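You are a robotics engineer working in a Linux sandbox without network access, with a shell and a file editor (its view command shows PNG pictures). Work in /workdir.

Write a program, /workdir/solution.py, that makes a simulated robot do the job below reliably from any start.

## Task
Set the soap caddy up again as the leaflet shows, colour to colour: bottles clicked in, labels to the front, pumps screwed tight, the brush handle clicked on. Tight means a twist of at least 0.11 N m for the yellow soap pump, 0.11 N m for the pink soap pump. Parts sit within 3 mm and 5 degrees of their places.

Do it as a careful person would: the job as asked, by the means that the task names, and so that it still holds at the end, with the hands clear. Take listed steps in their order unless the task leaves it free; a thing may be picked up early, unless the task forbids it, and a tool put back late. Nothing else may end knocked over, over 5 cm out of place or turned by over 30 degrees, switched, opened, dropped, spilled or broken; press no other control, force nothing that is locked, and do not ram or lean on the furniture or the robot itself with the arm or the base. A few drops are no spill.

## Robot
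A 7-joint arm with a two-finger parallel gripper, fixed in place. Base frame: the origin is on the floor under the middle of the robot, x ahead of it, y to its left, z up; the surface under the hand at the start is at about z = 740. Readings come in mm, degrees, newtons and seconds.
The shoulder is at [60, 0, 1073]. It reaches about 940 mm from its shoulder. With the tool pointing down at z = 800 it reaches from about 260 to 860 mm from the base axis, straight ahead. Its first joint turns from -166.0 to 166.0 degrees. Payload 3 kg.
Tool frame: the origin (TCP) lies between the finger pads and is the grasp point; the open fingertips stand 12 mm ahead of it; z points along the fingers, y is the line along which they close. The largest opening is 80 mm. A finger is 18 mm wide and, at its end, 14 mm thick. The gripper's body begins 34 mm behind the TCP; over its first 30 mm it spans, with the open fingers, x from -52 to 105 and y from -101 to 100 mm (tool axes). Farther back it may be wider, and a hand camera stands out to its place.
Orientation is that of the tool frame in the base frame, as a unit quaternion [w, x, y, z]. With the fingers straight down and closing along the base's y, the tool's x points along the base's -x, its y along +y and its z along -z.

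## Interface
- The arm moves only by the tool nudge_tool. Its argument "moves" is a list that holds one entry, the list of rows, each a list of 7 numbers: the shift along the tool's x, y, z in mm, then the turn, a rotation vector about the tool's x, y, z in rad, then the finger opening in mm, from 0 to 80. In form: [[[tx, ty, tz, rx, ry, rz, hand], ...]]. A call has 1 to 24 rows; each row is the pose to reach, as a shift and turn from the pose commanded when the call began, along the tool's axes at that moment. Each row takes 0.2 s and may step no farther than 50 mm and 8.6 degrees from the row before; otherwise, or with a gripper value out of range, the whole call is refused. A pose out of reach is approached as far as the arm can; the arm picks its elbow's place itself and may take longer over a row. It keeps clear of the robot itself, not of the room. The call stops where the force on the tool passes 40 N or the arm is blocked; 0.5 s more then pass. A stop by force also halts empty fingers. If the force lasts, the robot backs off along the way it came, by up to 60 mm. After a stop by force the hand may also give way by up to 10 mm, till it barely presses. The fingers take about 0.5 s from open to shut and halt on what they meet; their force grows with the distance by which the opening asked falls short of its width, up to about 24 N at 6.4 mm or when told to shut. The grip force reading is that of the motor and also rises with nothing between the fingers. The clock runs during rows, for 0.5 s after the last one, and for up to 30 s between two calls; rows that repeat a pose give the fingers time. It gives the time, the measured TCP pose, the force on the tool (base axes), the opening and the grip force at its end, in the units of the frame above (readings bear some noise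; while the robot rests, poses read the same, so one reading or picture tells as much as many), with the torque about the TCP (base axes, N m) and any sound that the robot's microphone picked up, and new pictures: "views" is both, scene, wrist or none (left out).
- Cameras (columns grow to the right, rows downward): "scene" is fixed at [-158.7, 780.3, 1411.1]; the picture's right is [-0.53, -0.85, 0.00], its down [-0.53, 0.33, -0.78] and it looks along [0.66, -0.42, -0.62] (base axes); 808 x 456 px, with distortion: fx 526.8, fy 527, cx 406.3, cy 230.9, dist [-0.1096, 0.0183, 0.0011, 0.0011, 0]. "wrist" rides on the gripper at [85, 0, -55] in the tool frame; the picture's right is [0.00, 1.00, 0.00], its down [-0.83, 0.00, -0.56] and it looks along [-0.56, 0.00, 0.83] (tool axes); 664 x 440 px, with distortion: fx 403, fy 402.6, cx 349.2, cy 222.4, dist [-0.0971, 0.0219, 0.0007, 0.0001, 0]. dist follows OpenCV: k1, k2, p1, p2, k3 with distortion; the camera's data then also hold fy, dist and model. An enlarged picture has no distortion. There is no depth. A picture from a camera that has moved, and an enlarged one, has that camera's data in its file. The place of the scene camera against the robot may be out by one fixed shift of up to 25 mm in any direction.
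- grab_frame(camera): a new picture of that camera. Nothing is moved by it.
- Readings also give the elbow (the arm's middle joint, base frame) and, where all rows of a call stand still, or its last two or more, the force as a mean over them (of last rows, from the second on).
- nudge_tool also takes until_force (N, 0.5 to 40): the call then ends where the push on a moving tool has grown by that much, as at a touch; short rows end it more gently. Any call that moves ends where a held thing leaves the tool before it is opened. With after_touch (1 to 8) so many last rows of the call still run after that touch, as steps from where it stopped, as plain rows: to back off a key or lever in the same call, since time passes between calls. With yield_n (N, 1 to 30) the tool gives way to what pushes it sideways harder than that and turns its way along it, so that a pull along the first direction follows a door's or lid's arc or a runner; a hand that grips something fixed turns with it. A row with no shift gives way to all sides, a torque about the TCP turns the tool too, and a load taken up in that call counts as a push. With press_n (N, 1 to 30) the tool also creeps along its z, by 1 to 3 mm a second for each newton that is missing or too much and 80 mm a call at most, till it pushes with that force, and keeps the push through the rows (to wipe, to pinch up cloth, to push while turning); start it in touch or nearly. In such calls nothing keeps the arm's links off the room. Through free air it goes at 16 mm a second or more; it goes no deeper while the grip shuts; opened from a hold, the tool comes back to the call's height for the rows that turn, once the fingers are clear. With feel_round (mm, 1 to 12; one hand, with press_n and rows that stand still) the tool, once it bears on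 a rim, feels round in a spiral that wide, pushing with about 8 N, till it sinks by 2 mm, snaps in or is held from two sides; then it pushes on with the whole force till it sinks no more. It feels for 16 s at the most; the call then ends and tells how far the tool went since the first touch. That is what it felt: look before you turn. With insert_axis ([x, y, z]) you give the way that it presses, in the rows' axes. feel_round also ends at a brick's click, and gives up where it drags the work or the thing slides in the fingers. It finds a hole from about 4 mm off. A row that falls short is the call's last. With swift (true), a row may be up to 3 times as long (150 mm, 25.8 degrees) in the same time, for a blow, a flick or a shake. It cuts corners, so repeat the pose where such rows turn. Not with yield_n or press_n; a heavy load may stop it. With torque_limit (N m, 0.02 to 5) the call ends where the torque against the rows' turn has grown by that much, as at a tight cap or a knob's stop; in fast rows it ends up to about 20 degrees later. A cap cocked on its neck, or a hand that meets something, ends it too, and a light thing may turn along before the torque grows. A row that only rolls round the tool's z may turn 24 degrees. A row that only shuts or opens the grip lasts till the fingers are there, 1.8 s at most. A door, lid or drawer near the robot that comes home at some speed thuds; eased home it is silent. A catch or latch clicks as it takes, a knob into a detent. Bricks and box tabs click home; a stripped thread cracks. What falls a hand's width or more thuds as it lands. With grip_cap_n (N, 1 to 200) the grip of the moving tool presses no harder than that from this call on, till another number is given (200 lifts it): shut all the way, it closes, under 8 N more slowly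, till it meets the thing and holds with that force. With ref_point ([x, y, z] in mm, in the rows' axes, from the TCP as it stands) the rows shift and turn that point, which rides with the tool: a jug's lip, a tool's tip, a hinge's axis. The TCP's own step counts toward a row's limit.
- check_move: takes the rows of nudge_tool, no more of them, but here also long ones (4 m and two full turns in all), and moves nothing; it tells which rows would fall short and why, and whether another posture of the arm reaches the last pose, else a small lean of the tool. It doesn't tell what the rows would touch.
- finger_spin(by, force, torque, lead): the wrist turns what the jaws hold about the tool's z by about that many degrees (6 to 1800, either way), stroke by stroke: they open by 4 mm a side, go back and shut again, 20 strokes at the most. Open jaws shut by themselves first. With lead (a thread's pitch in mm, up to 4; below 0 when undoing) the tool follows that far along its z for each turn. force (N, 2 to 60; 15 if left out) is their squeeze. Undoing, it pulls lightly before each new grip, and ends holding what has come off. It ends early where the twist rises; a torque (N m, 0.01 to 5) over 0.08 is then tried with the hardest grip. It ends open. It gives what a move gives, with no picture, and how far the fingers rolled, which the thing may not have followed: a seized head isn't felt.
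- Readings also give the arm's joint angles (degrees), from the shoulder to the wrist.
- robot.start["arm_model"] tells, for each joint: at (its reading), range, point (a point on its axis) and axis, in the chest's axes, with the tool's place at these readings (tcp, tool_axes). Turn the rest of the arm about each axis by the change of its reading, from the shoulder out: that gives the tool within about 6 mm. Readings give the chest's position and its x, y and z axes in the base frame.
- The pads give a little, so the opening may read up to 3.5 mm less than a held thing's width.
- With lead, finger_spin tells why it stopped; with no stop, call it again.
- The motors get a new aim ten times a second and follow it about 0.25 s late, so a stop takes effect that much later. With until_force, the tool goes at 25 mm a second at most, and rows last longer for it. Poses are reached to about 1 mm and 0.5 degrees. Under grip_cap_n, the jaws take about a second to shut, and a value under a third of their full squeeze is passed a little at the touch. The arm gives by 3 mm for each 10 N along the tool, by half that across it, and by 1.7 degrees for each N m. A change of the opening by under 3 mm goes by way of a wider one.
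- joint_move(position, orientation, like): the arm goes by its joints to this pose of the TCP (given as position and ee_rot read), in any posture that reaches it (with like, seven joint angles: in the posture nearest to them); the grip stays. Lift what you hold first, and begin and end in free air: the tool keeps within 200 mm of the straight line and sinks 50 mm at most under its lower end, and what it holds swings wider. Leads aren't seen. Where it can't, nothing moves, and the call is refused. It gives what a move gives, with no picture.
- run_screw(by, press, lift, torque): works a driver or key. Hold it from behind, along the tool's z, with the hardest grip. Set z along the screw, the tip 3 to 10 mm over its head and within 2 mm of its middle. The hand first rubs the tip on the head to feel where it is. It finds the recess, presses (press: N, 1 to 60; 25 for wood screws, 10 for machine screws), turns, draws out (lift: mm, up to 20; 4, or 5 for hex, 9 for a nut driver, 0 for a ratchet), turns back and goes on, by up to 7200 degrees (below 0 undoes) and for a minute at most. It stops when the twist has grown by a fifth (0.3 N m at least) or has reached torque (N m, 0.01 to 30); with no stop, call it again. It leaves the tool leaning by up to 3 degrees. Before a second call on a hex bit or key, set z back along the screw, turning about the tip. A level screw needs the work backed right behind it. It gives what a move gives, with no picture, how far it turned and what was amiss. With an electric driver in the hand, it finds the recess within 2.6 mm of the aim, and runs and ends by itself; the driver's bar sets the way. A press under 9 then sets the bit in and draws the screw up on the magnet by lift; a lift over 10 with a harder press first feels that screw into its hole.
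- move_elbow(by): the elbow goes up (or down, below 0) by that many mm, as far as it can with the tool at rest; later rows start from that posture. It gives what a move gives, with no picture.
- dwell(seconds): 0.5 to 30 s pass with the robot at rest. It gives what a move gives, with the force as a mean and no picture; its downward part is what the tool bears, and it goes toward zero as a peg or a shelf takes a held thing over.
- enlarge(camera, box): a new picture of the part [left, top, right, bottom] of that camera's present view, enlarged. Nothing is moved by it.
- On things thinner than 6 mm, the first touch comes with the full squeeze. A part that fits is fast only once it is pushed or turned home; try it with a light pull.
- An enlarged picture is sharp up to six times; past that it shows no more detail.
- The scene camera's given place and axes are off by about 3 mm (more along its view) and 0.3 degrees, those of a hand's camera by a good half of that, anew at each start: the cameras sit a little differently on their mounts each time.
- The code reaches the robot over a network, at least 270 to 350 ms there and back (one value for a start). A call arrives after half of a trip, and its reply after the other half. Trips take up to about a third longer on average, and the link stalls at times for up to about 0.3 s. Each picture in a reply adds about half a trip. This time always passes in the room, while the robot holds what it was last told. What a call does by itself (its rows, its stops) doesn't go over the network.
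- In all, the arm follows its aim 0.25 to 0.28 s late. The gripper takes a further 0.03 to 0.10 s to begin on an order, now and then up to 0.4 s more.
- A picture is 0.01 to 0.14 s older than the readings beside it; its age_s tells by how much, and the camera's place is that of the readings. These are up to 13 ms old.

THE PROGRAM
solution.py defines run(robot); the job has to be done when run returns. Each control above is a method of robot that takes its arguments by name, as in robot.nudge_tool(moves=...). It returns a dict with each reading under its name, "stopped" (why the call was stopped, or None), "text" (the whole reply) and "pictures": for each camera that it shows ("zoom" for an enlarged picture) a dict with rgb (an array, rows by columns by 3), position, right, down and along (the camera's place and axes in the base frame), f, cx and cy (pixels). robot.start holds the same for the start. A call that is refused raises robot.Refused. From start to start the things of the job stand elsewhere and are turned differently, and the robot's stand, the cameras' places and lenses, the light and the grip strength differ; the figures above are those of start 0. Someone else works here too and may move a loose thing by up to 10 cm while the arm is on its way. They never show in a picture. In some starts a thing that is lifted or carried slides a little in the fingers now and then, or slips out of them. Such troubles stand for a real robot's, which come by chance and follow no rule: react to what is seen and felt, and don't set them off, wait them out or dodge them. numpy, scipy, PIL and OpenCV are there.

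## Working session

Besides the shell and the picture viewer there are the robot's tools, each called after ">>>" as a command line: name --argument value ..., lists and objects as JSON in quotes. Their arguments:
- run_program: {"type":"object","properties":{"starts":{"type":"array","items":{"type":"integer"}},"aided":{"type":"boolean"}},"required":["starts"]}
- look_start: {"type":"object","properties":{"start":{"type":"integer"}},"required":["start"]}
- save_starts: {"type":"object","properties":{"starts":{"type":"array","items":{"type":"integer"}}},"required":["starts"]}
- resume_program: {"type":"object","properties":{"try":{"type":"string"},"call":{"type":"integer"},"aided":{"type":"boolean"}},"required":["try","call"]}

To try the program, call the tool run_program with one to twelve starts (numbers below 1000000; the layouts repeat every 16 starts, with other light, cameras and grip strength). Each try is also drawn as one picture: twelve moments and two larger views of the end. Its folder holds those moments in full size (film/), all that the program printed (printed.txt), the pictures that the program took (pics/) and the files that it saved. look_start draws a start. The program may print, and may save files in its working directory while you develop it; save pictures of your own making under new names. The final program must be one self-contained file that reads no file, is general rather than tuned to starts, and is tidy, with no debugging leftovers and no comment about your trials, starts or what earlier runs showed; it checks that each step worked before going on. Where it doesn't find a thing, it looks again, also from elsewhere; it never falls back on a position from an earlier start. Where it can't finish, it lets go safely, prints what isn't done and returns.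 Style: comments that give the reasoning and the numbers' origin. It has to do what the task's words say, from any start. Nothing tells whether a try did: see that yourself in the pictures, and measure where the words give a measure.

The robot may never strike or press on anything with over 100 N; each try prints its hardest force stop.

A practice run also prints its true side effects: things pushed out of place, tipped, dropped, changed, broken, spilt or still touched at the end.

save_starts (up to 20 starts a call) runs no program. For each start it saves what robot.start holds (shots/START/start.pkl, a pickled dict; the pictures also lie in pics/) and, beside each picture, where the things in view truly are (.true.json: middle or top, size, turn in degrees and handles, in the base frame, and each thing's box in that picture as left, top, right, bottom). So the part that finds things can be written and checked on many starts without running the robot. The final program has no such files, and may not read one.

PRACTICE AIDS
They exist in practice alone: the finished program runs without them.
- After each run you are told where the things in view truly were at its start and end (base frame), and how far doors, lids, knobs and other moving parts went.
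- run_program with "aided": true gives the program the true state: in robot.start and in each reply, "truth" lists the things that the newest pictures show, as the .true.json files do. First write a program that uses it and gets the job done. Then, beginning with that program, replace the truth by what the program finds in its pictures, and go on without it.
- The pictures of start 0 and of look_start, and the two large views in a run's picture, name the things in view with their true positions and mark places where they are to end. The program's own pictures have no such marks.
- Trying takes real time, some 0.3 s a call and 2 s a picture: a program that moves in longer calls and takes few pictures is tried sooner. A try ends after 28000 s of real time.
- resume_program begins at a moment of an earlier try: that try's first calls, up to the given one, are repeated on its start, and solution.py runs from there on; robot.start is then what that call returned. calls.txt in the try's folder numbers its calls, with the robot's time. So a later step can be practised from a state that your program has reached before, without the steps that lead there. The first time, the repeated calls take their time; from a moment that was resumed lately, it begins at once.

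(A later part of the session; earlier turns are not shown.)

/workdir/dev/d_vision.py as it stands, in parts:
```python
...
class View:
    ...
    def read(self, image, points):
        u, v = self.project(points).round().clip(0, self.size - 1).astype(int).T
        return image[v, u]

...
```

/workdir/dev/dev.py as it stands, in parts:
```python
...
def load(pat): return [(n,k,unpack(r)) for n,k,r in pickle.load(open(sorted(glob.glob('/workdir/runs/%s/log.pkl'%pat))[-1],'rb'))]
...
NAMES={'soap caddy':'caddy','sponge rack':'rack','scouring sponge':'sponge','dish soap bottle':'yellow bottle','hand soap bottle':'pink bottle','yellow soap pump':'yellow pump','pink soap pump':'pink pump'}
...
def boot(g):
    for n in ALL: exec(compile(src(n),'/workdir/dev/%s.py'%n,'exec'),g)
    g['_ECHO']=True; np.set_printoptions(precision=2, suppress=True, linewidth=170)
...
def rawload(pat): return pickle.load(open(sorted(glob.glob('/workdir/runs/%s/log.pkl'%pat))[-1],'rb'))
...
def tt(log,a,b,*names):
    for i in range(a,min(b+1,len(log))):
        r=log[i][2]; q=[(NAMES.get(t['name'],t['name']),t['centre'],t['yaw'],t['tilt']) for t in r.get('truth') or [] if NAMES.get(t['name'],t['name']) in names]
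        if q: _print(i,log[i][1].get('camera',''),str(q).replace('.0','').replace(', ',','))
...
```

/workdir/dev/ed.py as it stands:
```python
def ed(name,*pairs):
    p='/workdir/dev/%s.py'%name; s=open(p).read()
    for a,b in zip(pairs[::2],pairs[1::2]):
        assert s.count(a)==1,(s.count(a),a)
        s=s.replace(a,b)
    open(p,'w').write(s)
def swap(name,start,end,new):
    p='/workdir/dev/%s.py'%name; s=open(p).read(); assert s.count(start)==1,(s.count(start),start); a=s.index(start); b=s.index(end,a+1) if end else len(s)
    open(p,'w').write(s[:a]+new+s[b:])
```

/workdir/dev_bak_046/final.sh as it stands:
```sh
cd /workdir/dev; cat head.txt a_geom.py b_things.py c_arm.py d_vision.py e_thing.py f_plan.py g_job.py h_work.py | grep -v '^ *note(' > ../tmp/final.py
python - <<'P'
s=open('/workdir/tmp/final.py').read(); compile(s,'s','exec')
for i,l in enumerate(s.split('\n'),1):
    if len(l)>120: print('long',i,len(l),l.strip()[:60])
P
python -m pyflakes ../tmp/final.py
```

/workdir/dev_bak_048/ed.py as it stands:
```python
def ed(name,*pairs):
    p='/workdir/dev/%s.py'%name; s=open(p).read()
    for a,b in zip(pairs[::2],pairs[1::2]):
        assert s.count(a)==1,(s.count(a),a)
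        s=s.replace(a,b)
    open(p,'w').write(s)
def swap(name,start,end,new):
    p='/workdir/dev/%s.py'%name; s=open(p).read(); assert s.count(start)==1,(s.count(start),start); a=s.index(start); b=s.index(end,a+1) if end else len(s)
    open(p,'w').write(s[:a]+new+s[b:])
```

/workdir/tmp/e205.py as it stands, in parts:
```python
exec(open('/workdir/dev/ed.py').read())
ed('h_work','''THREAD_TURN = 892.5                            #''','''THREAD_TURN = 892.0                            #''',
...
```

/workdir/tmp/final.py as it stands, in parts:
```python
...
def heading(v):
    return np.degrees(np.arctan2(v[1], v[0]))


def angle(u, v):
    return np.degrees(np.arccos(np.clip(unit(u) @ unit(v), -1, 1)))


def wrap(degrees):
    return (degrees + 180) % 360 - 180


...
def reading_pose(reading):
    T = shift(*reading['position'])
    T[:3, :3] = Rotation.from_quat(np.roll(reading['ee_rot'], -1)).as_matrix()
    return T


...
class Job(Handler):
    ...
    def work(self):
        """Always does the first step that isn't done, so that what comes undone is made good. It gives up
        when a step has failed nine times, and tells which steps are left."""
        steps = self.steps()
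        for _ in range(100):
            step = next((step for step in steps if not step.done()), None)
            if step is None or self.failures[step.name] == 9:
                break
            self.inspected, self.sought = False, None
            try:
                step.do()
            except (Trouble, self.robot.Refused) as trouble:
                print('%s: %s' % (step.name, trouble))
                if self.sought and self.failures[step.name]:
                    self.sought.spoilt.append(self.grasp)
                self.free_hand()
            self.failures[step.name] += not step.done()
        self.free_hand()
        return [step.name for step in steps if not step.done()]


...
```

```bash
cd /workdir; export OMP_NUM_THREADS=1 OPENBLAS_NUM_THREADS=1; grep -n "spout\|seat pink pump\|in hand pink pump\|track pink" runs/048_start231/notes.txt | tail -42 | cut -c1-150; cat > tmp/t97.py <<'E'
exec(open('/workdir/dev/dev.py').read()); boot(globals())
log=rawload('048_start231'); tt(log,330,425,'pink pump','pink bottle')
E
python tmp/t97.py | cut -c1-130
```

```text
139:[412] seat pink pump high -0.46 [-0.06, -0.57] [0.5, 0.3, 3.9] []
140:[412] seat pink pump high -0.46 [-0.06, -0.57] [0.5, 0.3, 3.9] []
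143:[423] spout 173.99 892.50
147:[435] track pink bottle [1.72, -0.72] 0.45
151:[445] track pink bottle [0.33, -0.6] 1.38
155:[454] track pink bottle [-0.87, 0.27] 0.32
159:[466] track pink bottle [0.58, 0.25] 0.35
164:[485] track pink bottle [-1.11, 2.28] 0.84
169:[493] spout 5.51 892.27
173:[503] spout 6.59 892.27
175:[503] PRINT pink pump facing the front: the spout is 7 degrees off
179:[514] track pink bottle [-0.92, -0.15] 1.94
183:[524] track pink bottle [0.01, -0.39] 1.01
187:[535] track pink bottle [-0.3, -0.07] 0.39
191:[546] track pink bottle [0.02, 0.39] 0.66
195:[557] track pink bottle [0.2, -0.36] 0.41
199:[568] track pink bottle [0.67, 1.4] 0.15
203:[576] spout -171.46 892.27
206:[588] in hand pink pump 0.97 [0.03, 1.19, 0.47, 0.16, 0.45, -0.01]
208:[592] in hand pink pump 0.97 [-0.34, 0.07, 0.23, 0.21, -0.85, 0.0]
210:[592] track pink bottle [0.11, 0.07] 0.25
211:[595] seat pink pump high -0.77 [0.4, -0.62] [-0.5, 0.1, 4.1] []
212:[595] seat pink pump high -0.77 [0.4, -0.62] [-0.5, 0.1, 4.1] []
215:[606] spout -179.03 892.27
218:[617] in hand pink pump 0.94 [-0.15, 0.83, -0.14, 0.17, 0.45, -0.0]
220:[620] in hand pink pump 1.00 [0.16, 0.37, 0.32, 0.13, -0.56, 0.0]
222:[620] track pink bottle [-0.79, 0.63] 0.59
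223:[623] seat pink pump high -0.50 [0.03, -0.27] [1.7, 0.6, 3.9] []
224:[623] seat pink pump high -0.50 [0.03, -0.27] [1.7, 0.6, 3.9] []
227:[634] spout -179.06 892.27
230:[645] in hand pink pump 0.92 [0.09, 1.38, 0.32, 0.01, 0.44, 0.0]
232:[649] in hand pink pump 1.00 [-0.25, -0.03, 0.02, -0.02, -0.55, 0.0]
234:[649] track pink bottle [-0.35, 0.18] 1.05
235:[652] seat pink pump high -0.60 [-0.32, -0.47] [-0.7, -0.7, 4.2] []
236:[652] seat pink pump high -0.60 [-0.32, -0.47] [-0.7, -0.7, 4.2] []
239:[663] spout 174.09 892.27
243:[673] track pink bottle [-0.46, -0.42] 0.90
247:[683] track pink bottle [0.75, -0.87] 0.29
251:[693] track pink bottle [-0.19, -0.02] 0.06
255:[706] track pink bottle [0.22, 0.46] 0.89
260:[725] track pink bottle [0.37, 1.32] 0.26
265:[733] spout 4.02 892.03
330 wrist [('pink bottle',[632,251,810],-26,0),('pink pump',[733,20,811],-26,0)]
331  [('pink bottle',[632,251,810],-26,0),('pink pump',[733,20,811],-26,0)]
332  [('pink bottle',[632,251,810],-26,0),('pink pump',[733,20,811],-26,0)]
333  [('pink bottle',[632,251,810],-26,0),('pink pump',[733,20,811],-26,0)]
334  [('pink bottle',[632,251,810],-26,0),('pink pump',[733,20,811],-26,0)]
335  [('pink bottle',[632,251,810],-26,0),('pink pump',[733,20,811],-26,0)]
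336 wrist [('pink bottle',[632,251,810],-26,0),('pink pump',[733,20,811],-26,0)]
337 scene [('pink pump',[733,20,811],-26,0)]
338  [('pink pump',[733,20,811],-26,0)]
339 wrist [('pink pump',[733,20,811],-26,0)]
340  [('pink pump',[733,20,811],-26,0)]
341  [('pink pump',[732,19,811],-26,0)]
342  [('pink pump',[732,20,901],-26,0)]
343 wrist [('pink pump',[732,20,901],-26,0)]
344  [('pink pump',[732,20,901],-26,0)]
345  [('pink pump',[732,20,901],-26,0)]
346  [('pink pump',[731,20,937],-26,0)]
347  [('pink pump',[693,135,937],59,0)]
348  [('pink pump',[637,259,937],139,1)]
349 wrist [('pink bottle',[632,251,810],-26,0),('pink pump',[637,259,937],139,1)]
350  [('pink bottle',[632,251,810],-26,0),('pink pump',[639,259,937],139,1)]
351  [('pink bottle',[632,251,810],-26,0),('pink pump',[639,258,860],139,1)]
352  [('pink bottle',[632,251,810],-26,0),('pink pump',[639,259,849],139,0)]
353  [('pink bottle',[632,251,810],-26,0),('pink pump',[639,259,849],139,0)]
354  [('pink bottle',[632,251,810],-26,0),('pink pump',[639,259,849],139,0)]
355 wrist [('pink bottle',[632,251,810],-26,0),('pink pump',[639,259,849],139,0)]
356  [('pink bottle',[632,251,810],-26,0),('pink pump',[639,259,849],139,0)]
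357  [('pink bottle',[632,251,810],-26,0),('pink pump',[639,259,849],139,0)]
358  [('pink bottle',[632,251,810],-26,0),('pink pump',[639,259,849],139,0)]
359 wrist [('pink bottle',[632,251,810],-26,0),('pink pump',[639,259,849],139,0)]
360  [('pink bottle',[632,251,810],-26,0),('pink pump',[639,259,849],139,0)]
361  [('pink bottle',[632,251,810],-26,0),('pink pump',[639,259,849],139,0)]
362  [('pink bottle',[632,251,810],-26,0),('pink pump',[639,259,849],139,0)]
363 wrist [('pink bottle',[632,251,810],-26,0),('pink pump',[639,259,849],139,0)]
364  [('pink bottle',[632,251,810],-26,0),('pink pump',[639,259,849],139,0)]
365  [('pink bottle',[632,251,810],-26,0),('pink pump',[639,259,849],139,0)]
366  [('pink bottle',[632,251,810],-26,0),('pink pump',[639,259,849],139,0)]
367  [('pink bottle',[632,251,810],-26,0),('pink pump',[639,259,849],139,0)]
368 wrist [('pink bottle',[632,251,810],-26,0),('pink pump',[639,259,849],139,0)]
369 scene [('pink bottle',[632,251,810],-26,0),('pink pump',[639,259,849],139,0)]
370  [('pink bottle',[632,251,810],-26,0),('pink pump',[639,259,849],139,0)]
371 wrist [('pink bottle',[632,251,810],-26,0),('pink pump',[639,259,849],139,0)]
372  [('pink bottle',[632,251,810],-26,0),('pink pump',[639,259,849],139,0)]
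373  [('pink bottle',[632,251,810],-26,1),('pink pump',[638,259,849],139,1)]
374  [('pink bottle',[632,251,810],-26,0),('pink pump',[638,259,948],139,1)]
375 wrist [('pink bottle',[632,251,810],-26,0),('pink pump',[638,259,947],139,1)]
376  [('pink bottle',[632,251,810],-26,0),('pink pump',[638,259,947],139,1)]
377  [('pink bottle',[632,251,810],-26,0),('pink pump',[637,261,947],156,1)]
378  [('pink bottle',[632,251,810],-26,0),('pink pump',[637,261,937],157,1)]
379 wrist [('pink bottle',[632,251,810],-26,0),('pink pump',[637,261,937],157,1)]
380  [('pink bottle',[632,251,810],-26,0),('pink pump',[637,260,936],157,1)]
381  [('pink bottle',[632,251,810],-26,0),('pink pump',[637,260,861],157,1)]
382  [('pink bottle',[632,250,810],-26,0),('pink pump',[636,260,849],157,0)]
383  [('pink bottle',[632,250,810],-26,0),('pink pump',[636,260,849],157,0)]
384  [('pink bottle',[632,250,810],-26,0),('pink pump',[636,260,849],157,0)]
385 wrist [('pink bottle',[632,250,810],-26,0),('pink pump',[636,260,849],157,0)]
386  [('pink bottle',[632,250,810],-26,0),('pink pump',[636,260,849],157,0)]
387  [('pink bottle',[632,250,810],-26,0),('pink pump',[636,260,849],157,0)]
388  [('pink bottle',[632,250,810],-26,0),('pink pump',[636,260,849],157,0)]
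389 wrist [('pink bottle',[632,250,810],-26,0),('pink pump',[636,260,849],157,0)]
390  [('pink bottle',[632,250,810],-26,0),('pink pump',[636,260,849],157,0)]
391  [('pink bottle',[632,250,810],-26,0),('pink pump',[636,260,849],157,0)]
392  [('pink bottle',[632,250,810],-26,0),('pink pump',[636,260,849],157,0)]
393 wrist [('pink bottle',[632,250,810],-26,0),('pink pump',[636,260,849],157,0)]
394  [('pink bottle',[632,250,810],-26,0),('pink pump',[636,260,849],157,0)]
395  [('pink bottle',[632,250,810],-26,0),('pink pump',[636,260,849],157,0)]
396  [('pink bottle',[632,250,810],-26,0),('pink pump',[636,260,849],157,0)]
397  [('pink bottle',[632,250,810],-26,0),('pink pump',[636,260,849],157,0)]
398 wrist [('pink bottle',[632,250,810],-26,0),('pink pump',[636,260,849],157,0)]
399 scene [('pink bottle',[632,250,810],-26,0),('pink pump',[636,260,849],157,0)]
400  [('pink bottle',[632,250,810],-26,0),('pink pump',[636,260,849],157,0)]
401 wrist [('pink bottle',[632,250,810],-26,0),('pink pump',[636,260,849],157,0)]
402  [('pink bottle',[632,250,810],-26,0),('pink pump',[636,260,849],157,0)]
403  [('pink bottle',[632,250,810],-26,1),('pink pump',[635,260,849],157,1)]
404  [('pink bottle',[632,251,810],-26,0),('pink pump',[635,260,947],157,1)]
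405 wrist [('pink bottle',[632,251,810],-26,0),('pink pump',[635,260,947],157,1)]
406  [('pink bottle',[632,251,810],-26,0),('pink pump',[635,260,947],157,1)]
407  [('pink bottle',[632,251,810],-26,0),('pink pump',[637,259,947],149,1)]
408  [('pink bottle',[632,251,810],-26,0),('pink pump',[637,259,937],149,1)]
409 wrist [('pink bottle',[632,251,810],-26,0),('pink pump',[637,259,937],149,1)]
410  [('pink bottle',[632,251,810],-26,0),('pink pump',[637,259,937],149,1)]
411  [('pink bottle',[632,251,810],-26,0),('pink pump',[637,260,861],149,1)]
412  [('pink bottle',[632,250,810],-26,0),('pink pump',[638,259,849],149,0)]
413  [('pink bottle',[632,250,810],-26,0),('pink pump',[637,259,849],149,0)]
414  [('pink bottle',[632,250,810],-26,0),('pink pump',[637,259,849],149,0)]
415 wrist [('pink bottle',[632,250,810],-26,0),('pink pump',[637,259,849],149,0)]
416  [('pink bottle',[632,250,810],-26,0),('pink pump',[637,259,849],149,0)]
417  [('pink bottle',[632,250,810],-26,0),('pink pump',[637,259,849],149,0)]
418  [('pink bottle',[632,250,810],-26,0),('pink pump',[637,259,849],149,0)]
419 wrist [('pink bottle',[632,250,810],-26,0),('pink pump',[637,259,849],149,0)]
420  [('pink bottle',[632,250,810],-26,0),('pink pump',[637,259,849],149,0)]
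421  [('pink bottle',[632,250,810],-26,0),('pink pump',[637,259,849],149,0)]
422  [('pink bottle',[632,250,810],-26,0),('pink pump',[637,259,849],149,0)]
423 wrist [('pink bottle',[632,250,810],-26,0),('pink pump',[637,259,849],149,0)]
424  [('pink bottle',[632,250,810],-26,0),('pink pump',[637,259,849],149,0)]
425  [('pink bottle',[632,250,810],-26,0),('pink pump',[637,259,849],149,0)]
```

```bash
cd /workdir; export OMP_NUM_THREADS=1 OPENBLAS_NUM_THREADS=1; grep -n "spout" runs/048_start231/notes.txt | head -5; cat > tmp/t98.py <<'E'
exec(open('/workdir/dev/dev.py').read()); boot(globals())
run=sys.argv[1]; name=sys.argv[2]; a,b=int(sys.argv[3]),int(sys.argv[4])
log=rawload(run); S=pickle.load(open('/workdir/runs/%s/states.pkl'%run,'rb')); last=None; out=[]
for i in range(a,b):
    if log[i][0]!='grab_frame' or log[i][1]['camera']!='wrist': continue
    t=[t for t in log[i][2].get('truth') or [] if NAMES.get(t['name'],t['name'])==name]; p=S[i+1]['things'][name][0]
    if t and p is not None: out.append('%d:%.0f(%+.1f)'%(i,t[0]['yaw'],wrap(heading(p[:3,0])-t[0]['yaw'])))
_print(' '.join(out))
E
python tmp/t98.py 048_start231 'pink pump' 325 425;  python tmp/t98.py 048_start231 'pink pump' 565 665
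```

```text
79:[260] spout 173.12 892.50
105:[330] spout 1.84 892.50
119:[363] spout 164.57 892.50
131:[393] spout -178.49 892.50
143:[423] spout 173.99 892.50
326:-26(+0.2) 330:-26(+0.2) 336:-26(+0.2) 339:-26(+2.3) 343:-26(+2.3) 349:139(+8.4) 355:139(+9.6) 359:139(+9.6) 363:139(-0.7) 368:139(-0.7) 371:139(-4.9) 375:139(-4.9) 379:157(-9.0) 385:157(-11.3) 389:157(-11.3) 393:157(-1.3) 398:157(-1.3) 401:157(-1.3) 405:157(-1.3) 409:149(-0.7) 415:149(-1.4) 419:149(-1.4) 423:149(-0.5)
568:164(+3.4) 572:164(+3.4) 576:164(+0.0) 581:164(+0.0) 584:164(-1.4) 588:172(-9.4) 592:158(-8.9) 598:158(-9.7) 602:158(-9.7) 606:158(-1.8) 610:158(-1.8) 613:158(-7.1) 617:159(-8.1) 620:157(-8.1) 626:157(-7.7) 630:157(-7.7) 634:157(-1.3) 638:157(-1.3) 641:157(-1.6) 645:156(-0.6) 649:150(-1.4) 655:150(-2.2) 659:150(-2.2) 663:150(-1.2)
```

```bash
cd /workdir; export OMP_NUM_THREADS=1 OPENBLAS_NUM_THREADS=1; cat > tmp/t99.py <<'E'
exec(open('/workdir/dev/dev.py').read()); boot(globals())
rows=[]
for d in sorted(sum((glob.glob('/workdir/runs/%s_*/notes.txt'%a) for a in sys.argv[1:]),[])):
    run=d.split('/')[-2]; N=open(d).read(); log=rawload(run)
    def rel(i,name):
        t=[t for t in log[i][2].get('truth') or [] if NAMES.get(t['name'],t['name'])==name]
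        r=next(r for n,k,r in log[i::-1] if 'ee_rot' in r)
        if t and t[0]['tilt']<4: return wrap(heading(reading_pose(r)[:3,1])-t[0]['yaw'])
    for m in re.finditer(r'\[(\d+)\] plan (\w+ pump) \S+ tilt \[(\S+), (\S+)\] \[\S+, \S+, (\S+)\]\n(?:(?!plan).*\n)*?\[(\d+)\] seat',N):
        a,name,t0,t1,z,b=m.groups(); a=int(a); b=int(b)
        if float(z)>20: continue
        g=next((i for i in range(a,b) if log[i][0]=='nudge_tool' and log[i][1]['moves'][0][-1][6]==0),None)
        if g is None: continue
        r0,r1=rel(g-1,name),rel(b-1,name)
        if r0 is not None and r1 is not None: rows.append((r0,r1,float(t1),log[b-1][2].get('grip_width',0)))
R=np.array(rows); pickle.dump(R,open('/workdir/tmp/flutes.pkl','wb'))
for n in range(8,41,2): _print(n,np.abs(np.exp(1j*n*np.radians(R[:,1])).mean()).round(2),np.abs(np.exp(1j*n*np.radians(R[:,0])).mean()).round(2),(np.degrees(np.angle(np.exp(1j*n*np.radians(R[:,1])).mean()))/n).round(1),end=' | ')
_print(); _print(' '.join('%.0f>%+.0f'%(a%180,wrap(b-a)) for a,b,t,w in sorted(R,key=lambda r:r[0]%180)))
E
python tmp/t99.py 040 045 046 047 048
```

```text
8 0.64 0.63 0.6 | 10 0.12 0.18 -6.3 | 12 0.62 0.57 -14.7 | 14 0.09 0.13 6.3 | 16 0.65 0.63 -0.2 | 18 0.2 0.21 -6.2 | 20 0.79 0.77 9.0 | 22 0.25 0.24 4.0 | 24 0.87 0.9 0.2 | 26 0.28 0.35 -2.1 | 28 0.73 0.73 -6.0 | 30 0.2 0.25 4.7 | 32 0.62 0.59 0.3 | 34 0.09 0.14 -1.0 | 36 0.59 0.55 -5.0 | 38 0.13 0.13 2.5 | 40 0.65 0.59 0.1 | 
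14>+0 14>+1 25>-4 27>-0 30>+0 30>+0 31>+0 31>+14 32>+6 44>+1 44>+1 44>+1 44>-0 45>+0 45>+0 45>-0 45>+0 45>+0 45>+1 45>+0 45>-0 45>+1 45>+0 45>-0 45>-0 45>-0 45>+1 45>+0 45>+0 45>-0 45>-1 45>-0 45>-0 45>+0 46>-0 46>-0 46>-1 46>-1 120>-0 134>+1 134>+0 134>+1 134>+0 134>+1 135>-0 135>+1 135>-0 135>-0 135>-0 135>+0 135>+1 135>+0 135>+0 135>+1 135>-0 135>+0 135>-0 135>-1 135>-1 135>-0 135>-0 135>-1 136>+0 136>-0 136>+0 136>+0 136>-1 136>-91 136>-0 136>-1 136>-0 136>-1 136>-0 136>-0 136>+0 136>-0 136>-1 136>+0 136>-1 136>-0 136>-1 136>-1 136>-1 136>+0 136>-1 136>-1 136>-1 136>-0 136>-1 137>-1 142>+1 149>+1 150>+1 150>+0 150>+6 150>+0 150>-0 150>-0 151>+0 151>+0 151>+1 151>-1 151>-1 151>-1 164>+1 165>-0 165>+0 173>-1 179>-7 179>+0
```

```bash
cd /workdir; export OMP_NUM_THREADS=1 OPENBLAS_NUM_THREADS=1; cat > tmp/t100.py <<'E'
exec(open('/workdir/dev/dev.py').read()); boot(globals())
rows=[]
for d in sorted(sum((glob.glob('/workdir/runs/%s_*/notes.txt'%a) for a in sys.argv[1:]),[])):
    run=d.split('/')[-2]; N=open(d).read(); log=rawload(run); S=pickle.load(open('/workdir/runs/%s/states.pkl'%run,'rb'))
    for m in re.finditer(r'\[(\d+)\] plan (\w+ pump) \S+ tilt \[(\S+), (\S+)\] \[\S+, \S+, (\S+)\]\n(?:(?!plan).*\n)*?\[(\d+)\] seat',N):
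        a,name,t0,t1,z,b=m.groups(); a=int(a); b=int(b)
        g=next((i for i in range(a,b) if log[i][0]=='nudge_tool' and log[i][1]['moves'][0][-1][6]==0),None)
        if g is None: continue
        near=max(i for i in range(a,g) if log[i][0]=='grab_frame')
        t=[t for t in log[near][2].get('truth') or [] if NAMES.get(t['name'],t['name'])==name]
        if not t or t[0]['tilt']>4: continue
        e=lambda i:wrap(heading(S[i]['things'][name][0][:3,0])-t[0]['yaw'])
        rows.append((e(a+1),e(near),e(near+1),t[0]['centre'][2]>830))
R=np.array(rows)
for k in (0,1):
    Q=R[R[:,3]==k]; _print(k,len(Q),Q.mean(0),Q.std(0),np.abs(Q).max(0))
_print(R[R[:,3]==1].round(1).tolist())
E
python tmp/t100.py 045 046 047 048
```

```text
0 83 [-0.26  0.28  0.42  0.  ] [1.7  0.67 0.66 0.  ] [6.31 3.04 2.27 0.  ]
1 19 [ 1.37  0.13 -0.03  1.  ] [3.72 4.11 3.74 0.  ] [11.55 13.16 11.54  1.  ]
[[2.0, -1.1, -1.1, 1.0], [11.6, 7.4, 6.8, 1.0], [11.4, 13.2, 11.5, 1.0], [2.6, 0.3, -0.3, 1.0], [3.8, 0.9, 0.4, 1.0], [-1.2, -0.8, -0.7, 1.0], [-0.6, -0.6, -0.7, 1.0], [-0.3, -0.1, -0.0, 1.0], [-0.3, -0.1, -0.1, 1.0], [0.4, 0.4, 0.5, 1.0], [-0.1, -1.2, -1.3, 1.0], [0.3, 0.1, 0.1, 1.0], [0.6, -0.5, -0.3, 1.0], [-0.7, -5.5, -4.9, 1.0], [-1.3, -1.3, -1.3, 1.0], [0.0, -0.5, -1.4, 1.0], [-1.8, -7.3, -7.1, 1.0], [-1.3, -1.6, -1.6, 1.0], [1.1, 0.9, 1.1, 1.0]]
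```

```bash
cd /workdir; bash dev/final.sh; grep -n -i "trial\|practice\|truth\|debug\|tries\|earlier run\|pickle\|open(" tmp/final.py; grep -n "print(" tmp/final.py; sed -n 1,30p tmp/final.py; grep -n "def on_rim" -A6 tmp/final.py; grep -n "def tighten" -A14 tmp/final.py
```

```text
once: ['numpy']
attrs never read set()
2270 lines
334:    """A step didn't go as expected; the robot frees its hand, looks again and retries."""
1450:        """Tries the likely poses, then upright ones anywhere, then any at all. Tells whether it was found."""
1934:                print('putting the %s back: %s' % (thing.name, trouble))
2258:                print('%s: %s' % (step.name, trouble))
2269:    print('Not done: ' + ', '.join(missing) if missing else 'The caddy is set up.')
"""Sets the soap caddy up as its leaflet shows.

The leaflet's order: rack, sponge with its purple side to the front, brush head, the bottles clicked in on their
colours with the labels to the front, the pumps screwed tight with their spouts to the front, the brush handle.

Every thing has a model of its shape and colours. Colours find it in the pictures, and its edges then give its pose
to about half a millimetre. Grasps and ways are planned against the same models. Each step is checked by sight,
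sound or touch, and the robot always does the first step that isn't done, which also makes good what has slipped,
fallen or been moved.
"""
import collections
import functools
import heapq
import itertools
import re

import cv2
import numpy as np
from scipy.spatial import ConvexHull
from scipy.spatial.transform import Rotation

# ---------------------------------------------------------------------------
# Poses: 4 x 4 matrices, in mm and degrees
# ---------------------------------------------------------------------------

X, Y, Z = np.eye(3)
TABLE = 740.0


def shift(x=0.0, y=0.0, z=0.0):
1806:        def on_rim():
1807-            high = (arm.pose @ self.in_hand - goal)[2, 3]
1808-            return high > thing.depth / 2 and not (click and arm.snapped)
1809-
1810-        if lowest(thing.shape, goal) < TABLE + 1:  # on the bare table there is no rim to miss
1811-            arm.creep(raised(goal, -4) @ inverse(self.in_hand), step=2)
1812-            return True
2121:    def tighten(self):
2122-        """Goes on in steps of 0.6 degrees, each worth up to 0.2 N m, till the twist is enough beyond doubt.
2123-        The pads may slip at little more than is asked; then it takes the mean of many readings to tell."""
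2124-        felt = []
2125-        for _ in range(24):
2126-            self.arm.nudge([[0, 0, 0, 0, 0, np.radians(0.6)]] * 2)
2127-            felt.append(self.arm.twist)
2128-            counts = np.arange(1, len(felt) + 1)
2129-            if (np.cumsum(felt[::-1]) / counts > TIGHT + 4 * TWIST_NOISE / np.sqrt(counts)).any():
2130-                return True
2131-        return False
2132-
2133-    def screw(self, pump, bottle):
2134-        """Turns the pump down stroke by stroke till it is tight. It has to come off again if it doesn't sink
2135-        with its turning, or jams on the way."""
```

```bash
cd /workdir; cat > tmp/e206.py <<'E'
exec(open('/workdir/dev/ed.py').read())
ed('h_work','''            except (Trouble, self.robot.Refused) as trouble:
''','''            except Exception as trouble:       # also a refused call or a failed fit: the hand has to be freed
''')
E
python tmp/e206.py; bash dev/final.sh; cp tmp/final.py solution.py; cp solution.py tmp/final_049.py
```

```text
once: ['numpy']
attrs never read set()
2270 lines
```

>>> run_program --starts '[2000,2001,2002,2003,2004,2005,2006,2007,2008,2009,2010,2011]'

```text
start 2000: the program ran to its end; ended at 1010 s after 457 calls; force stops 0; side effects: none; picture: runs/049_start2000/film.png
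truly, at the start (base frame, mm): soap caddy middle [565.0, 379.0, 760.0], turned -144.0 degrees; sponge rack middle [469.0, 534.0, 763.0], turned 162.0 degrees; scouring sponge middle [546.0, 200.0, 768.0], turned -149.0 degrees; brush head middle [332.0, 747.0, 763.0], turned -2.0 degrees; dish soap bottle middle [336.0, 571.0, 796.0], turned 39.0 degrees; yellow soap pump middle [733.0, 341.0, 811.0], turned -70.0 degrees; hand soap bottle middle [404.0, 610.0, 796.0], turned 44.0 degrees; pink soap pump middle [752.0, 289.0, 811.0], turned -70.0 degrees; brush handle middle [781.0, 241.0, 806.0], turned -70.0 degrees; drying stand middle [762.0, 293.0, 781.0], turned -70.0 degrees
truly, at the end (base frame, mm): soap caddy middle [565.0, 379.0, 760.0], turned -144.0 degrees; sponge rack middle [590.0, 398.0, 777.0], turned -144.0 degrees; scouring sponge middle [589.0, 397.0, 786.0], turned -144.0 degrees; brush head middle [525.0, 351.0, 777.0], turned -48.0 degrees; dish soap bottle middle [657.0, 445.0, 810.0], turned -144.0 degrees; yellow soap pump middle [651.0, 453.0, 841.0], turned -144.0 degrees; hand soap bottle middle [473.0, 313.0, 810.0], turned -145.0 degrees; pink soap pump middle [467.0, 321.0, 841.0], turned -144.0 degrees; brush handle middle [525.0, 351.0, 848.0], turned -55.0 degrees; drying stand middle [762.0, 293.0, 781.0], turned -70.0 degrees
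rack in place: the rack is not where it was
The caddy is set up.

start 2001: the program ran to its end; ended at 1058 s after 480 calls; force stops 0; side effects: none; picture: runs/049_start2001/film.png
truly, at the start (base frame, mm): soap caddy middle [495.0, 371.0, 760.0], turned -41.0 degrees; sponge rack middle [302.0, 379.0, 763.0], turned -15.0 degrees; scouring sponge middle [596.0, 45.0, 768.0], turned 133.0 degrees; brush head middle [542.0, 479.0, 763.0], turned 162.0 degrees; dish soap bottle middle [182.0, 681.0, 796.0], turned 8.0 degrees; yellow soap pump middle [719.0, 277.0, 811.0], turned 57.0 degrees; hand soap bottle middle [321.0, 516.0, 796.0], turned 12.0 degrees; pink soap pump middle [778.0, 221.0, 811.0], turned -38.0 degrees; brush handle middle [828.0, 195.0, 806.0], turned -38.0 degrees
truly, at the end (base frame, mm): soap caddy middle [495.0, 372.0, 760.0], turned -41.0 degrees; sponge rack middle [472.0, 391.0, 777.0], turned -42.0 degrees; scouring sponge middle [473.0, 391.0, 786.0], turned -42.0 degrees; brush head middle [533.0, 339.0, 777.0], turned 125.0 degrees; dish soap bottle middle [410.0, 447.0, 810.0], turned -43.0 degrees; yellow soap pump middle [404.0, 439.0, 841.0], turned -40.0 degrees; hand soap bottle middle [580.0, 297.0, 810.0], turned -43.0 degrees; pink soap pump middle [573.0, 289.0, 841.0], turned -41.0 degrees; brush handle middle [533.0, 339.0, 848.0], turned -41.0 degrees; drying stand middle [785.0, 229.0, 781.0], turned -38.0 degrees; leaflet middle [670.0, 569.0, 873.0], turned -48.0 degrees
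pink pump on its bottle: the thing slipped out of the fingers
The caddy is set up.

start 2002: the program ran to its end; ended at 288 s after 76 calls; force stops 0; side effects: none; picture: runs/049_start2002/film.png
truly, at the start (base frame, mm): soap caddy middle [494.0, 249.0, 760.0], turned 32.0 degrees; sponge rack middle [299.0, 452.0, 763.0], turned 139.0 degrees; scouring sponge middle [656.0, 50.0, 768.0], turned 59.0 degrees; brush head middle [487.0, 425.0, 763.0], turned 10.0 degrees; dish soap bottle middle [276.0, 627.0, 796.0], turned -70.0 degrees; yellow soap pump middle [713.0, 225.0, 811.0], turned -69.0 degrees; hand soap bottle middle [383.0, 370.0, 796.0], turned -11.0 degrees; pink soap pump middle [733.0, 173.0, 811.0], turned -69.0 degrees; brush handle middle [762.0, 125.0, 806.0], turned -69.0 degrees
truly, at the end (base frame, mm): soap caddy middle [494.0, 249.0, 760.0], turned 32.0 degrees; sponge rack middle [299.0, 452.0, 763.0], turned 139.0 degrees; scouring sponge middle [656.0, 50.0, 768.0], turned 59.0 degrees; brush head middle [487.0, 425.0, 763.0], turned 10.0 degrees; yellow soap pump middle [713.0, 225.0, 811.0], turned -69.0 degrees; hand soap bottle middle [383.0, 370.0, 796.0], turned -11.0 degrees; pink soap pump middle [733.0, 173.0, 811.0], turned -69.0 degrees; brush handle middle [762.0, 125.0, 806.0], turned -69.0 degrees; drying stand middle [742.0, 177.0, 781.0], turned -69.0 degrees; leaflet middle [744.0, 472.0, 873.0], turned -40.0 degrees
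rack in place: there is no way yet to take the rack to its place
rack in place: there is no way yet to take the rack to its place
rack in place: there is no way yet to take the rack to its place
rack in place: there is no way yet to take the rack to its place
rack in place: there is no way yet to take the rack to its place
rack in place: there is no way yet to take the rack to its place
rack in place: there is no way yet to take the rack to its place
rack in place: there is no way yet to take the rack to its place
rack in place: there is no way yet to take the rack to its place
Not done: rack in place, sponge in place, brush head in place, yellow bottle clicked in place, pink bottle clicked in place, yellow pump on its bottle, yellow pump tight, yellow pump facing the front, pink pump on its bottle, pink pump tight, pink pump facing the front, yellow bottle still clicked in, pink bottle still clicked in, brush handle clicked in place, the result checked

start 2003: the program ran to its end; ended at 1408 s after 627 calls; force stops 0; side effects: none; picture: runs/049_start2003/film.png
truly, at the start (base frame, mm): soap caddy middle [414.0, 318.0, 760.0], turned 30.0 degrees; sponge rack middle [292.0, 698.0, 763.0], turned 146.0 degrees; scouring sponge middle [541.0, 111.0, 768.0], turned 138.0 degrees; brush head middle [292.0, 418.0, 763.0], turned -149.0 degrees; dish soap bottle middle [212.0, 619.0, 796.0], turned -135.0 degrees; yellow soap pump middle [661.0, 239.0, 811.0], turned -51.0 degrees; hand soap bottle middle [248.0, 494.0, 796.0], turned -10.0 degrees; pink soap pump middle [695.0, 196.0, 811.0], turned -51.0 degrees; brush handle middle [737.0, 160.0, 806.0], turned -51.0 degrees
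truly, at the end (base frame, mm): soap caddy middle [414.0, 318.0, 760.0], turned 31.0 degrees; sponge rack middle [387.0, 303.0, 777.0], turned -149.0 degrees; scouring sponge middle [388.0, 305.0, 786.0], turned 31.0 degrees; brush head middle [457.0, 344.0, 777.0], turned 176.0 degrees; dish soap bottle middle [317.0, 261.0, 810.0], turned 29.0 degrees; yellow soap pump middle [322.0, 252.0, 841.0], turned 31.0 degrees; hand soap bottle middle [511.0, 375.0, 810.0], turned 29.0 degrees; pink soap pump middle [516.0, 367.0, 841.0], turned 31.0 degrees; brush handle middle [457.0, 344.0, 848.0], turned -31.0 degrees
pink pump facing the front: the spout is -4 degrees off
The caddy is set up.

start 2004: the program ran to its end; ended at 1186 s after 539 calls; force stops 0; side effects: none; picture: runs/049_start2004/film.png
truly, at the start (base frame, mm): soap caddy middle [452.0, 476.0, 760.0], turned -97.0 degrees; sponge rack middle [192.0, 563.0, 763.0], turned 74.0 degrees; scouring sponge middle [608.0, 196.0, 768.0], turned 24.0 degrees; brush head middle [157.0, 685.0, 763.0], turned -61.0 degrees; dish soap bottle middle [302.0, 837.0, 796.0], turned 83.0 degrees; yellow soap pump middle [620.0, 340.0, 811.0], turned -13.0 degrees; hand soap bottle middle [389.0, 736.0, 796.0], turned -150.0 degrees; pink soap pump middle [674.0, 328.0, 811.0], turned -13.0 degrees; brush handle middle [729.0, 326.0, 806.0], turned -13.0 degrees; drying stand middle [676.0, 338.0, 781.0], turned -13.0 degrees
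truly, at the end (base frame, mm): soap caddy middle [452.0, 475.0, 760.0], turned -97.0 degrees; sponge rack middle [456.0, 507.0, 777.0], turned 83.0 degrees; scouring sponge middle [455.0, 507.0, 786.0], turned -97.0 degrees; brush head middle [447.0, 425.0, 777.0], turned -95.0 degrees; dish soap bottle middle [465.0, 588.0, 810.0], turned -98.0 degrees; yellow soap pump middle [455.0, 589.0, 841.0], turned -99.0 degrees; hand soap bottle middle [440.0, 363.0, 810.0], turned -96.0 degrees; pink soap pump middle [430.0, 364.0, 841.0], turned -97.0 degrees; brush handle middle [447.0, 425.0, 848.0], turned 10.0 degrees
rack in place: the rack is not where it was
The caddy is set up.

start 2005: the program ran to its end; ended at 1096 s after 503 calls; force stops 0; side effects: none; picture: runs/049_start2005/film.png
truly, at the start (base frame, mm): soap caddy middle [379.0, 319.0, 760.0], turned -152.0 degrees; sponge rack middle [133.0, 377.0, 763.0], turned -42.0 degrees; scouring sponge middle [567.0, -29.0, 768.0], turned 3.0 degrees; brush head middle [259.0, 424.0, 763.0], turned -50.0 degrees; dish soap bottle middle [168.0, 455.0, 796.0], turned -84.0 degrees; yellow soap pump middle [539.0, 186.0, 811.0], turned -31.0 degrees; hand soap bottle middle [341.0, 538.0, 796.0], turned -96.0 degrees; pink soap pump middle [586.0, 158.0, 811.0], turned -31.0 degrees; brush handle middle [639.0, 138.0, 806.0], turned -31.0 degrees; drying stand middle [592.0, 166.0, 781.0], turned -31.0 degrees
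truly, at the end (base frame, mm): soap caddy middle [377.0, 318.0, 760.0], turned -153.0 degrees; sponge rack middle [406.0, 332.0, 777.0], turned 28.0 degrees; scouring sponge middle [406.0, 331.0, 786.0], turned -152.0 degrees; brush head middle [333.0, 293.0, 777.0], turned -61.0 degrees; dish soap bottle middle [478.0, 370.0, 810.0], turned -154.0 degrees; yellow soap pump middle [473.0, 379.0, 841.0], turned -153.0 degrees; hand soap bottle middle [277.0, 265.0, 810.0], turned -153.0 degrees; pink soap pump middle [273.0, 275.0, 841.0], turned -154.0 degrees; brush handle middle [333.0, 293.0, 848.0], turned -1.0 degrees
The caddy is set up.

start 2006: the program ran to its end; ended at 1140 s after 547 calls; force stops 0; side effects: none; picture: runs/049_start2006/film.png
truly, at the start (base frame, mm): soap caddy middle [560.0, 293.0, 760.0], turned 60.0 degrees; sponge rack middle [449.0, 567.0, 763.0], turned 118.0 degrees; scouring sponge middle [631.0, 57.0, 768.0], turned 130.0 degrees; brush head middle [404.0, 352.0, 763.0], turned 95.0 degrees; dish soap bottle middle [226.0, 604.0, 796.0], turned -55.0 degrees; yellow soap pump middle [683.0, 103.0, 811.0], turned -34.0 degrees; hand soap bottle middle [327.0, 536.0, 796.0], turned -10.0 degrees; pink soap pump middle [728.0, 72.0, 811.0], turned -34.0 degrees; brush handle middle [779.0, 50.0, 806.0], turned -34.0 degrees
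truly, at the end (base frame, mm): soap caddy middle [560.0, 293.0, 760.0], turned 60.0 degrees; sponge rack middle [544.0, 265.0, 777.0], turned 60.0 degrees; scouring sponge middle [545.0, 266.0, 786.0], turned -120.0 degrees; brush head middle [585.0, 337.0, 777.0], turned 87.0 degrees; dish soap bottle middle [504.0, 195.0, 810.0], turned 62.0 degrees; yellow soap pump middle [512.0, 190.0, 841.0], turned 60.0 degrees; hand soap bottle middle [617.0, 391.0, 810.0], turned 58.0 degrees; pink soap pump middle [625.0, 385.0, 841.0], turned 59.0 degrees; brush handle middle [585.0, 337.0, 848.0], turned -13.0 degrees; drying stand middle [734.0, 81.0, 781.0], turned -34.0 degrees
sponge in place: the thing slipped out of the fingers
sponge in place: the sponge has shifted
yellow bottle clicked in place: the thing slipped out of the fingers
The caddy is set up.

start 2007: the program ran to its end; ended at 1225 s after 557 calls; force stops 0; side effects: none; picture: runs/049_start2007/film.png
truly, at the start (base frame, mm): soap caddy middle [530.0, 301.0, 760.0], turned -26.0 degrees; sponge rack middle [501.0, 105.0, 763.0], turned -28.0 degrees; scouring sponge middle [846.0, 161.0, 768.0], turned -171.0 degrees; brush head middle [364.0, 602.0, 763.0], turned 0.0 degrees; dish soap bottle middle [286.0, 427.0, 796.0], turned -6.0 degrees; yellow soap pump middle [573.0, 134.0, 772.0], turned 84.0 degrees; hand soap bottle middle [401.0, 480.0, 796.0], turned 79.0 degrees; pink soap pump middle [733.0, 20.0, 811.0], turned -26.0 degrees; brush handle middle [787.0, 5.0, 806.0], turned -26.0 degrees
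truly, at the end (base frame, mm): soap caddy middle [530.0, 301.0, 760.0], turned -26.0 degrees; sponge rack middle [502.0, 315.0, 777.0], turned -26.0 degrees; scouring sponge middle [501.0, 316.0, 786.0], turned -26.0 degrees; brush head middle [575.0, 278.0, 777.0], turned -22.0 degrees; dish soap bottle middle [429.0, 351.0, 810.0], turned -28.0 degrees; yellow soap pump middle [424.0, 342.0, 841.0], turned -26.0 degrees; hand soap bottle middle [632.0, 251.0, 810.0], turned -28.0 degrees; pink soap pump middle [627.0, 242.0, 841.0], turned -26.0 degrees; brush handle middle [575.0, 278.0, 848.0], turned 7.0 degrees; leaflet middle [710.0, 525.0, 873.0], turned -43.0 degrees
pink pump on its bottle: moved: brush handle
The caddy is set up.

start 2008: the program ran to its end; ended at 2811 s after 1308 calls; force stops 0; side effects: none; picture: runs/049_start2008/film.png
truly, at the start (base frame, mm): soap caddy middle [536.0, 285.0, 760.0], turned -42.0 degrees; sponge rack middle [431.0, 622.0, 763.0], turned -3.0 degrees; scouring sponge middle [325.0, 257.0, 768.0], turned -95.0 degrees; brush head middle [590.0, 389.0, 763.0], turned 98.0 degrees; dish soap bottle middle [215.0, 566.0, 796.0], turned 164.0 degrees; yellow soap pump middle [762.0, 212.0, 811.0], turned -71.0 degrees; hand soap bottle middle [272.0, 412.0, 796.0], turned -113.0 degrees; pink soap pump middle [780.0, 160.0, 811.0], turned -71.0 degrees; brush handle middle [808.0, 112.0, 806.0], turned -71.0 degrees
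truly, at the end (base frame, mm): soap caddy middle [537.0, 285.0, 760.0], turned -42.0 degrees; sponge rack middle [514.0, 306.0, 777.0], turned -42.0 degrees; scouring sponge middle [515.0, 306.0, 786.0], turned -42.0 degrees; brush head middle [573.0, 250.0, 777.0], turned 61.0 degrees; dish soap bottle middle [453.0, 361.0, 810.0], turned -43.0 degrees; yellow soap pump middle [447.0, 354.0, 841.0], turned -42.0 degrees; hand soap bottle middle [620.0, 209.0, 810.0], turned -42.0 degrees; pink soap pump middle [613.0, 201.0, 841.0], turned -42.0 degrees; brush handle middle [573.0, 250.0, 848.0], turned -59.0 degrees; drying stand middle [790.0, 164.0, 781.0], turned -71.0 degrees; leaflet middle [805.0, 451.0, 873.0], turned -49.0 degrees
yellow bottle clicked in place: the thing slipped out of the fingers
pink bottle clicked in place: the thing slipped out of the fingers
yellow pump facing the front: the spout is 4 degrees off
yellow pump facing the front: the spout is 6 degrees off
pink pump facing the front: the spout is -3 degrees off
pink pump facing the front: the spout is 4 degrees off
The caddy is set up.

start 2009: the program ran to its end; ended at 1026 s after 470 calls; force stops 0; side effects: none; picture: runs/049_start2009/film.png
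truly, at the start (base frame, mm): soap caddy middle [607.0, 467.0, 760.0], turned -35.0 degrees; sponge rack middle [367.0, 482.0, 763.0], turned 149.0 degrees; scouring sponge middle [541.0, 241.0, 768.0], turned 29.0 degrees; brush head middle [322.0, 582.0, 763.0], turned 85.0 degrees; dish soap bottle middle [368.0, 718.0, 796.0], turned 61.0 degrees; yellow soap pump middle [788.0, 266.0, 811.0], turned -26.0 degrees; hand soap bottle middle [403.0, 629.0, 796.0], turned -111.0 degrees; pink soap pump middle [837.0, 242.0, 811.0], turned -26.0 degrees; brush handle middle [891.0, 227.0, 806.0], turned -26.0 degrees
truly, at the end (base frame, mm): soap caddy middle [607.0, 467.0, 760.0], turned -35.0 degrees; sponge rack middle [582.0, 486.0, 777.0], turned 145.0 degrees; scouring sponge middle [582.0, 486.0, 786.0], turned -35.0 degrees; brush head middle [649.0, 439.0, 777.0], turned 47.0 degrees; dish soap bottle middle [515.0, 532.0, 810.0], turned -37.0 degrees; yellow soap pump middle [509.0, 523.0, 841.0], turned -35.0 degrees; hand soap bottle middle [700.0, 402.0, 810.0], turned -37.0 degrees; pink soap pump middle [694.0, 394.0, 841.0], turned -35.0 degrees; brush handle middle [649.0, 439.0, 848.0], turned -2.0 degrees
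The caddy is set up.

start 2010: the program ran to its end; ended at 986 s after 451 calls; force stops 0; side effects: none; picture: runs/049_start2010/film.png
truly, at the start (base frame, mm): soap caddy middle [539.0, 383.0, 760.0], turned -160.0 degrees; sponge rack middle [237.0, 569.0, 763.0], turned -121.0 degrees; scouring sponge middle [475.0, 140.0, 768.0], turned -40.0 degrees; brush head middle [279.0, 351.0, 763.0], turned -29.0 degrees; dish soap bottle middle [264.0, 755.0, 796.0], turned -64.0 degrees; yellow soap pump middle [618.0, 202.0, 811.0], turned -72.0 degrees; hand soap bottle middle [378.0, 500.0, 796.0], turned -179.0 degrees; pink soap pump middle [635.0, 150.0, 811.0], turned -72.0 degrees; brush handle middle [662.0, 101.0, 806.0], turned -72.0 degrees
truly, at the end (base frame, mm): soap caddy middle [538.0, 382.0, 760.0], turned -160.0 degrees; sponge rack middle [567.0, 393.0, 777.0], turned -159.0 degrees; scouring sponge middle [567.0, 392.0, 786.0], turned -159.0 degrees; brush head middle [490.0, 365.0, 777.0], turned -53.0 degrees; dish soap bottle middle [644.0, 421.0, 810.0], turned -162.0 degrees; yellow soap pump middle [641.0, 431.0, 841.0], turned -162.0 degrees; hand soap bottle middle [432.0, 343.0, 810.0], turned -159.0 degrees; pink soap pump middle [428.0, 353.0, 841.0], turned -159.0 degrees; brush handle middle [490.0, 365.0, 848.0], turned -38.0 degrees; leaflet middle [671.0, 656.0, 873.0], turned -44.0 degrees; drying stand middle [645.0, 153.0, 781.0], turned -72.0 degrees
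The caddy is set up.

start 2011: the program ran to its end; ended at 1117 s after 497 calls; force stops 0; side effects: none; picture: runs/049_start2011/film.png
truly, at the start (base frame, mm): soap caddy middle [606.0, 410.0, 760.0], turned -37.0 degrees; sponge rack middle [209.0, 587.0, 763.0], turned 171.0 degrees; scouring sponge middle [599.0, 253.0, 768.0], turned -52.0 degrees; brush head middle [397.0, 442.0, 763.0], turned 102.0 degrees; dish soap bottle middle [407.0, 780.0, 796.0], turned 77.0 degrees; yellow soap pump middle [728.0, 148.0, 811.0], turned -57.0 degrees; hand soap bottle middle [507.0, 622.0, 796.0], turned 96.0 degrees; pink soap pump middle [758.0, 102.0, 811.0], turned -57.0 degrees; brush handle middle [796.0, 62.0, 806.0], turned -57.0 degrees
truly, at the end (base frame, mm): soap caddy middle [606.0, 410.0, 760.0], turned -37.0 degrees; sponge rack middle [582.0, 428.0, 777.0], turned 143.0 degrees; scouring sponge middle [582.0, 427.0, 786.0], turned -38.0 degrees; brush head middle [647.0, 380.0, 777.0], turned 80.0 degrees; dish soap bottle middle [516.0, 478.0, 810.0], turned -38.0 degrees; yellow soap pump middle [509.0, 470.0, 841.0], turned -39.0 degrees; hand soap bottle middle [696.0, 342.0, 810.0], turned -39.0 degrees; pink soap pump middle [690.0, 334.0, 841.0], turned -40.0 degrees; brush handle middle [647.0, 380.0, 848.0], turned -35.0 degrees
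The caddy is set up.
```

View /workdir/runs/049_start2006/film.png

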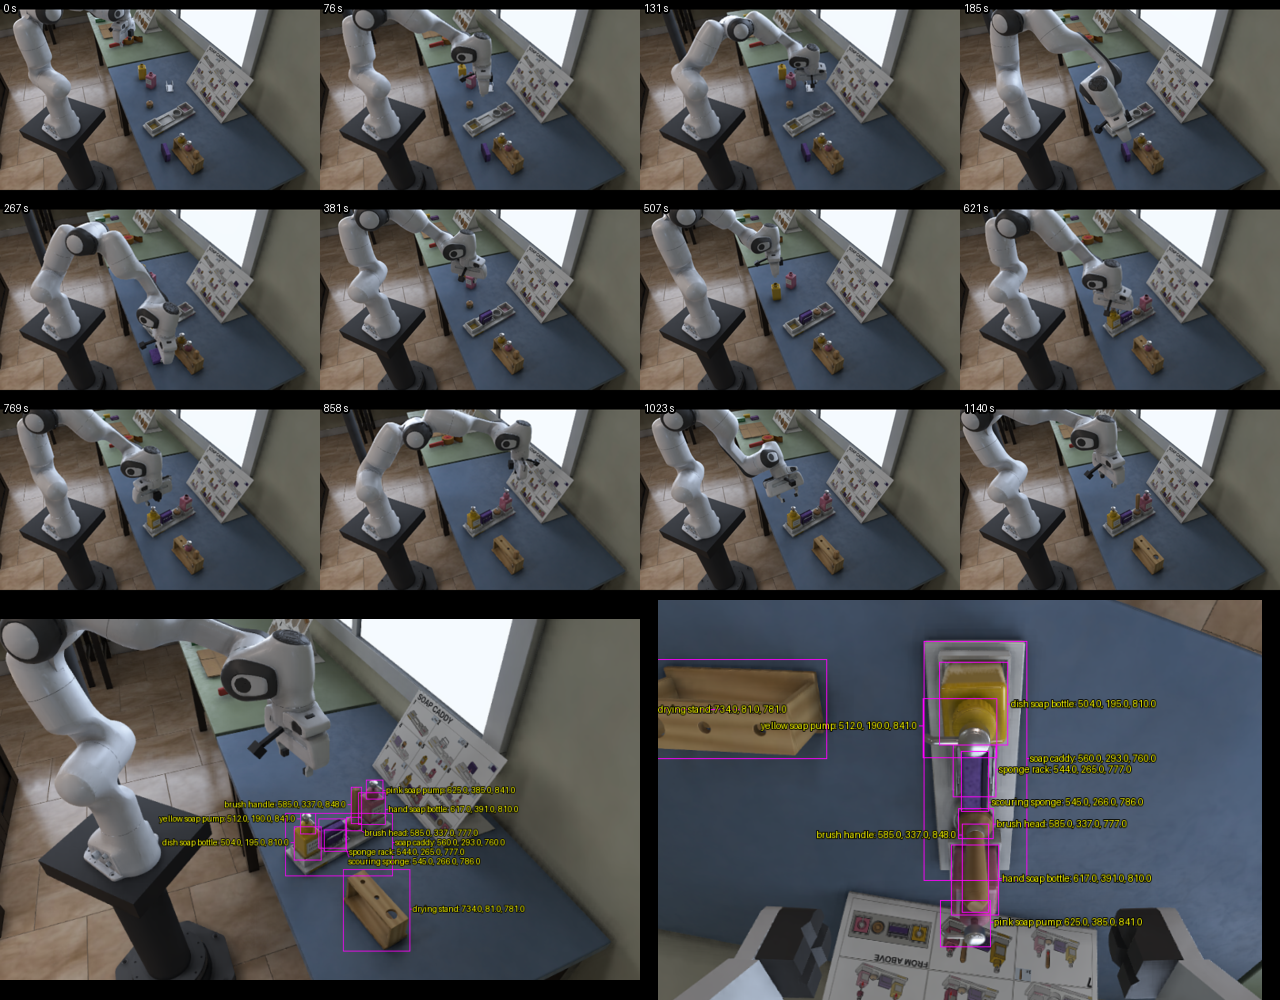

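```bash
cd /workdir; ls runs/049_start2002 runs/049_start2002/pics | head -70 | tr '\n' ' '; cut -c1-110 runs/049_start2002/calls.txt | tail -45
```

```text
runs/049_start2002: calls.txt film film.png pics printed.txt solution.py  runs/049_start2002/pics: 000_scene.json 000_scene.png 000_wrist.json 000_wrist.png 006_wrist.json 006_wrist.png 012_wrist.json 012_wrist.png 018_wrist.json 018_wrist.png 022_wrist.json 022_wrist.png 027_wrist.json 027_wrist.png 028_scene.json 028_scene.png 034_wrist.json 034_wrist.png 039_wrist.json 039_wrist.png 043_wrist.json 043_wrist.png 048_wrist.json 048_wrist.png 053_wrist.json 053_wrist.png 059_wrist.json 059_wrist.png 064_wrist.json 064_wrist.png 070_wrist.json 070_wrist.png 074_wrist.json 074_wrist.png 075_scene.json 075_scene.png 082_wrist.json 082_wrist.png 32 85.9 s check_move
33 88.5 s nudge_tool
34 89.5 s nudge_tool
35 89.9 s grab_frame
36 90.6 s check_move
37 91.7 s nudge_tool
38 94.1 s nudge_tool
39 94.5 s grab_frame
40 95.3 s check_move
41 97.7 s nudge_tool
42 98.9 s nudge_tool
43 99.2 s grab_frame
44 104.8 s check_move
45 109.2 s nudge_tool
46 111.3 s nudge_tool
47 111.6 s grab_frame
48 112.7 s check_move
49 116.1 s nudge_tool
50 119.6 s nudge_tool
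51 120.0 s grab_frame
52 121.0 s check_move
53 125.3 s nudge_tool
54 129.5 s nudge_tool
55 133.8 s nudge_tool
56 134.1 s grab_frame
57 134.9 s check_move
58 138.4 s nudge_tool
59 138.7 s grab_frame
60 147.2 s grab_frame
61 151.4 s move_elbow
62 151.8 s check_move
63 155.9 s nudge_tool
64 159.9 s nudge_tool
65 161.1 s nudge_tool
66 161.4 s grab_frame
67 175.6 s nudge_tool
68 188.9 s nudge_tool
69 203.0 s nudge_tool
70 216.4 s nudge_tool
71 230.1 s nudge_tool
72 245.5 s nudge_tool
73 260.8 s nudge_tool
74 274.3 s nudge_tool
75 287.2 s nudge_tool
76 288.2 s nudge_tool
```

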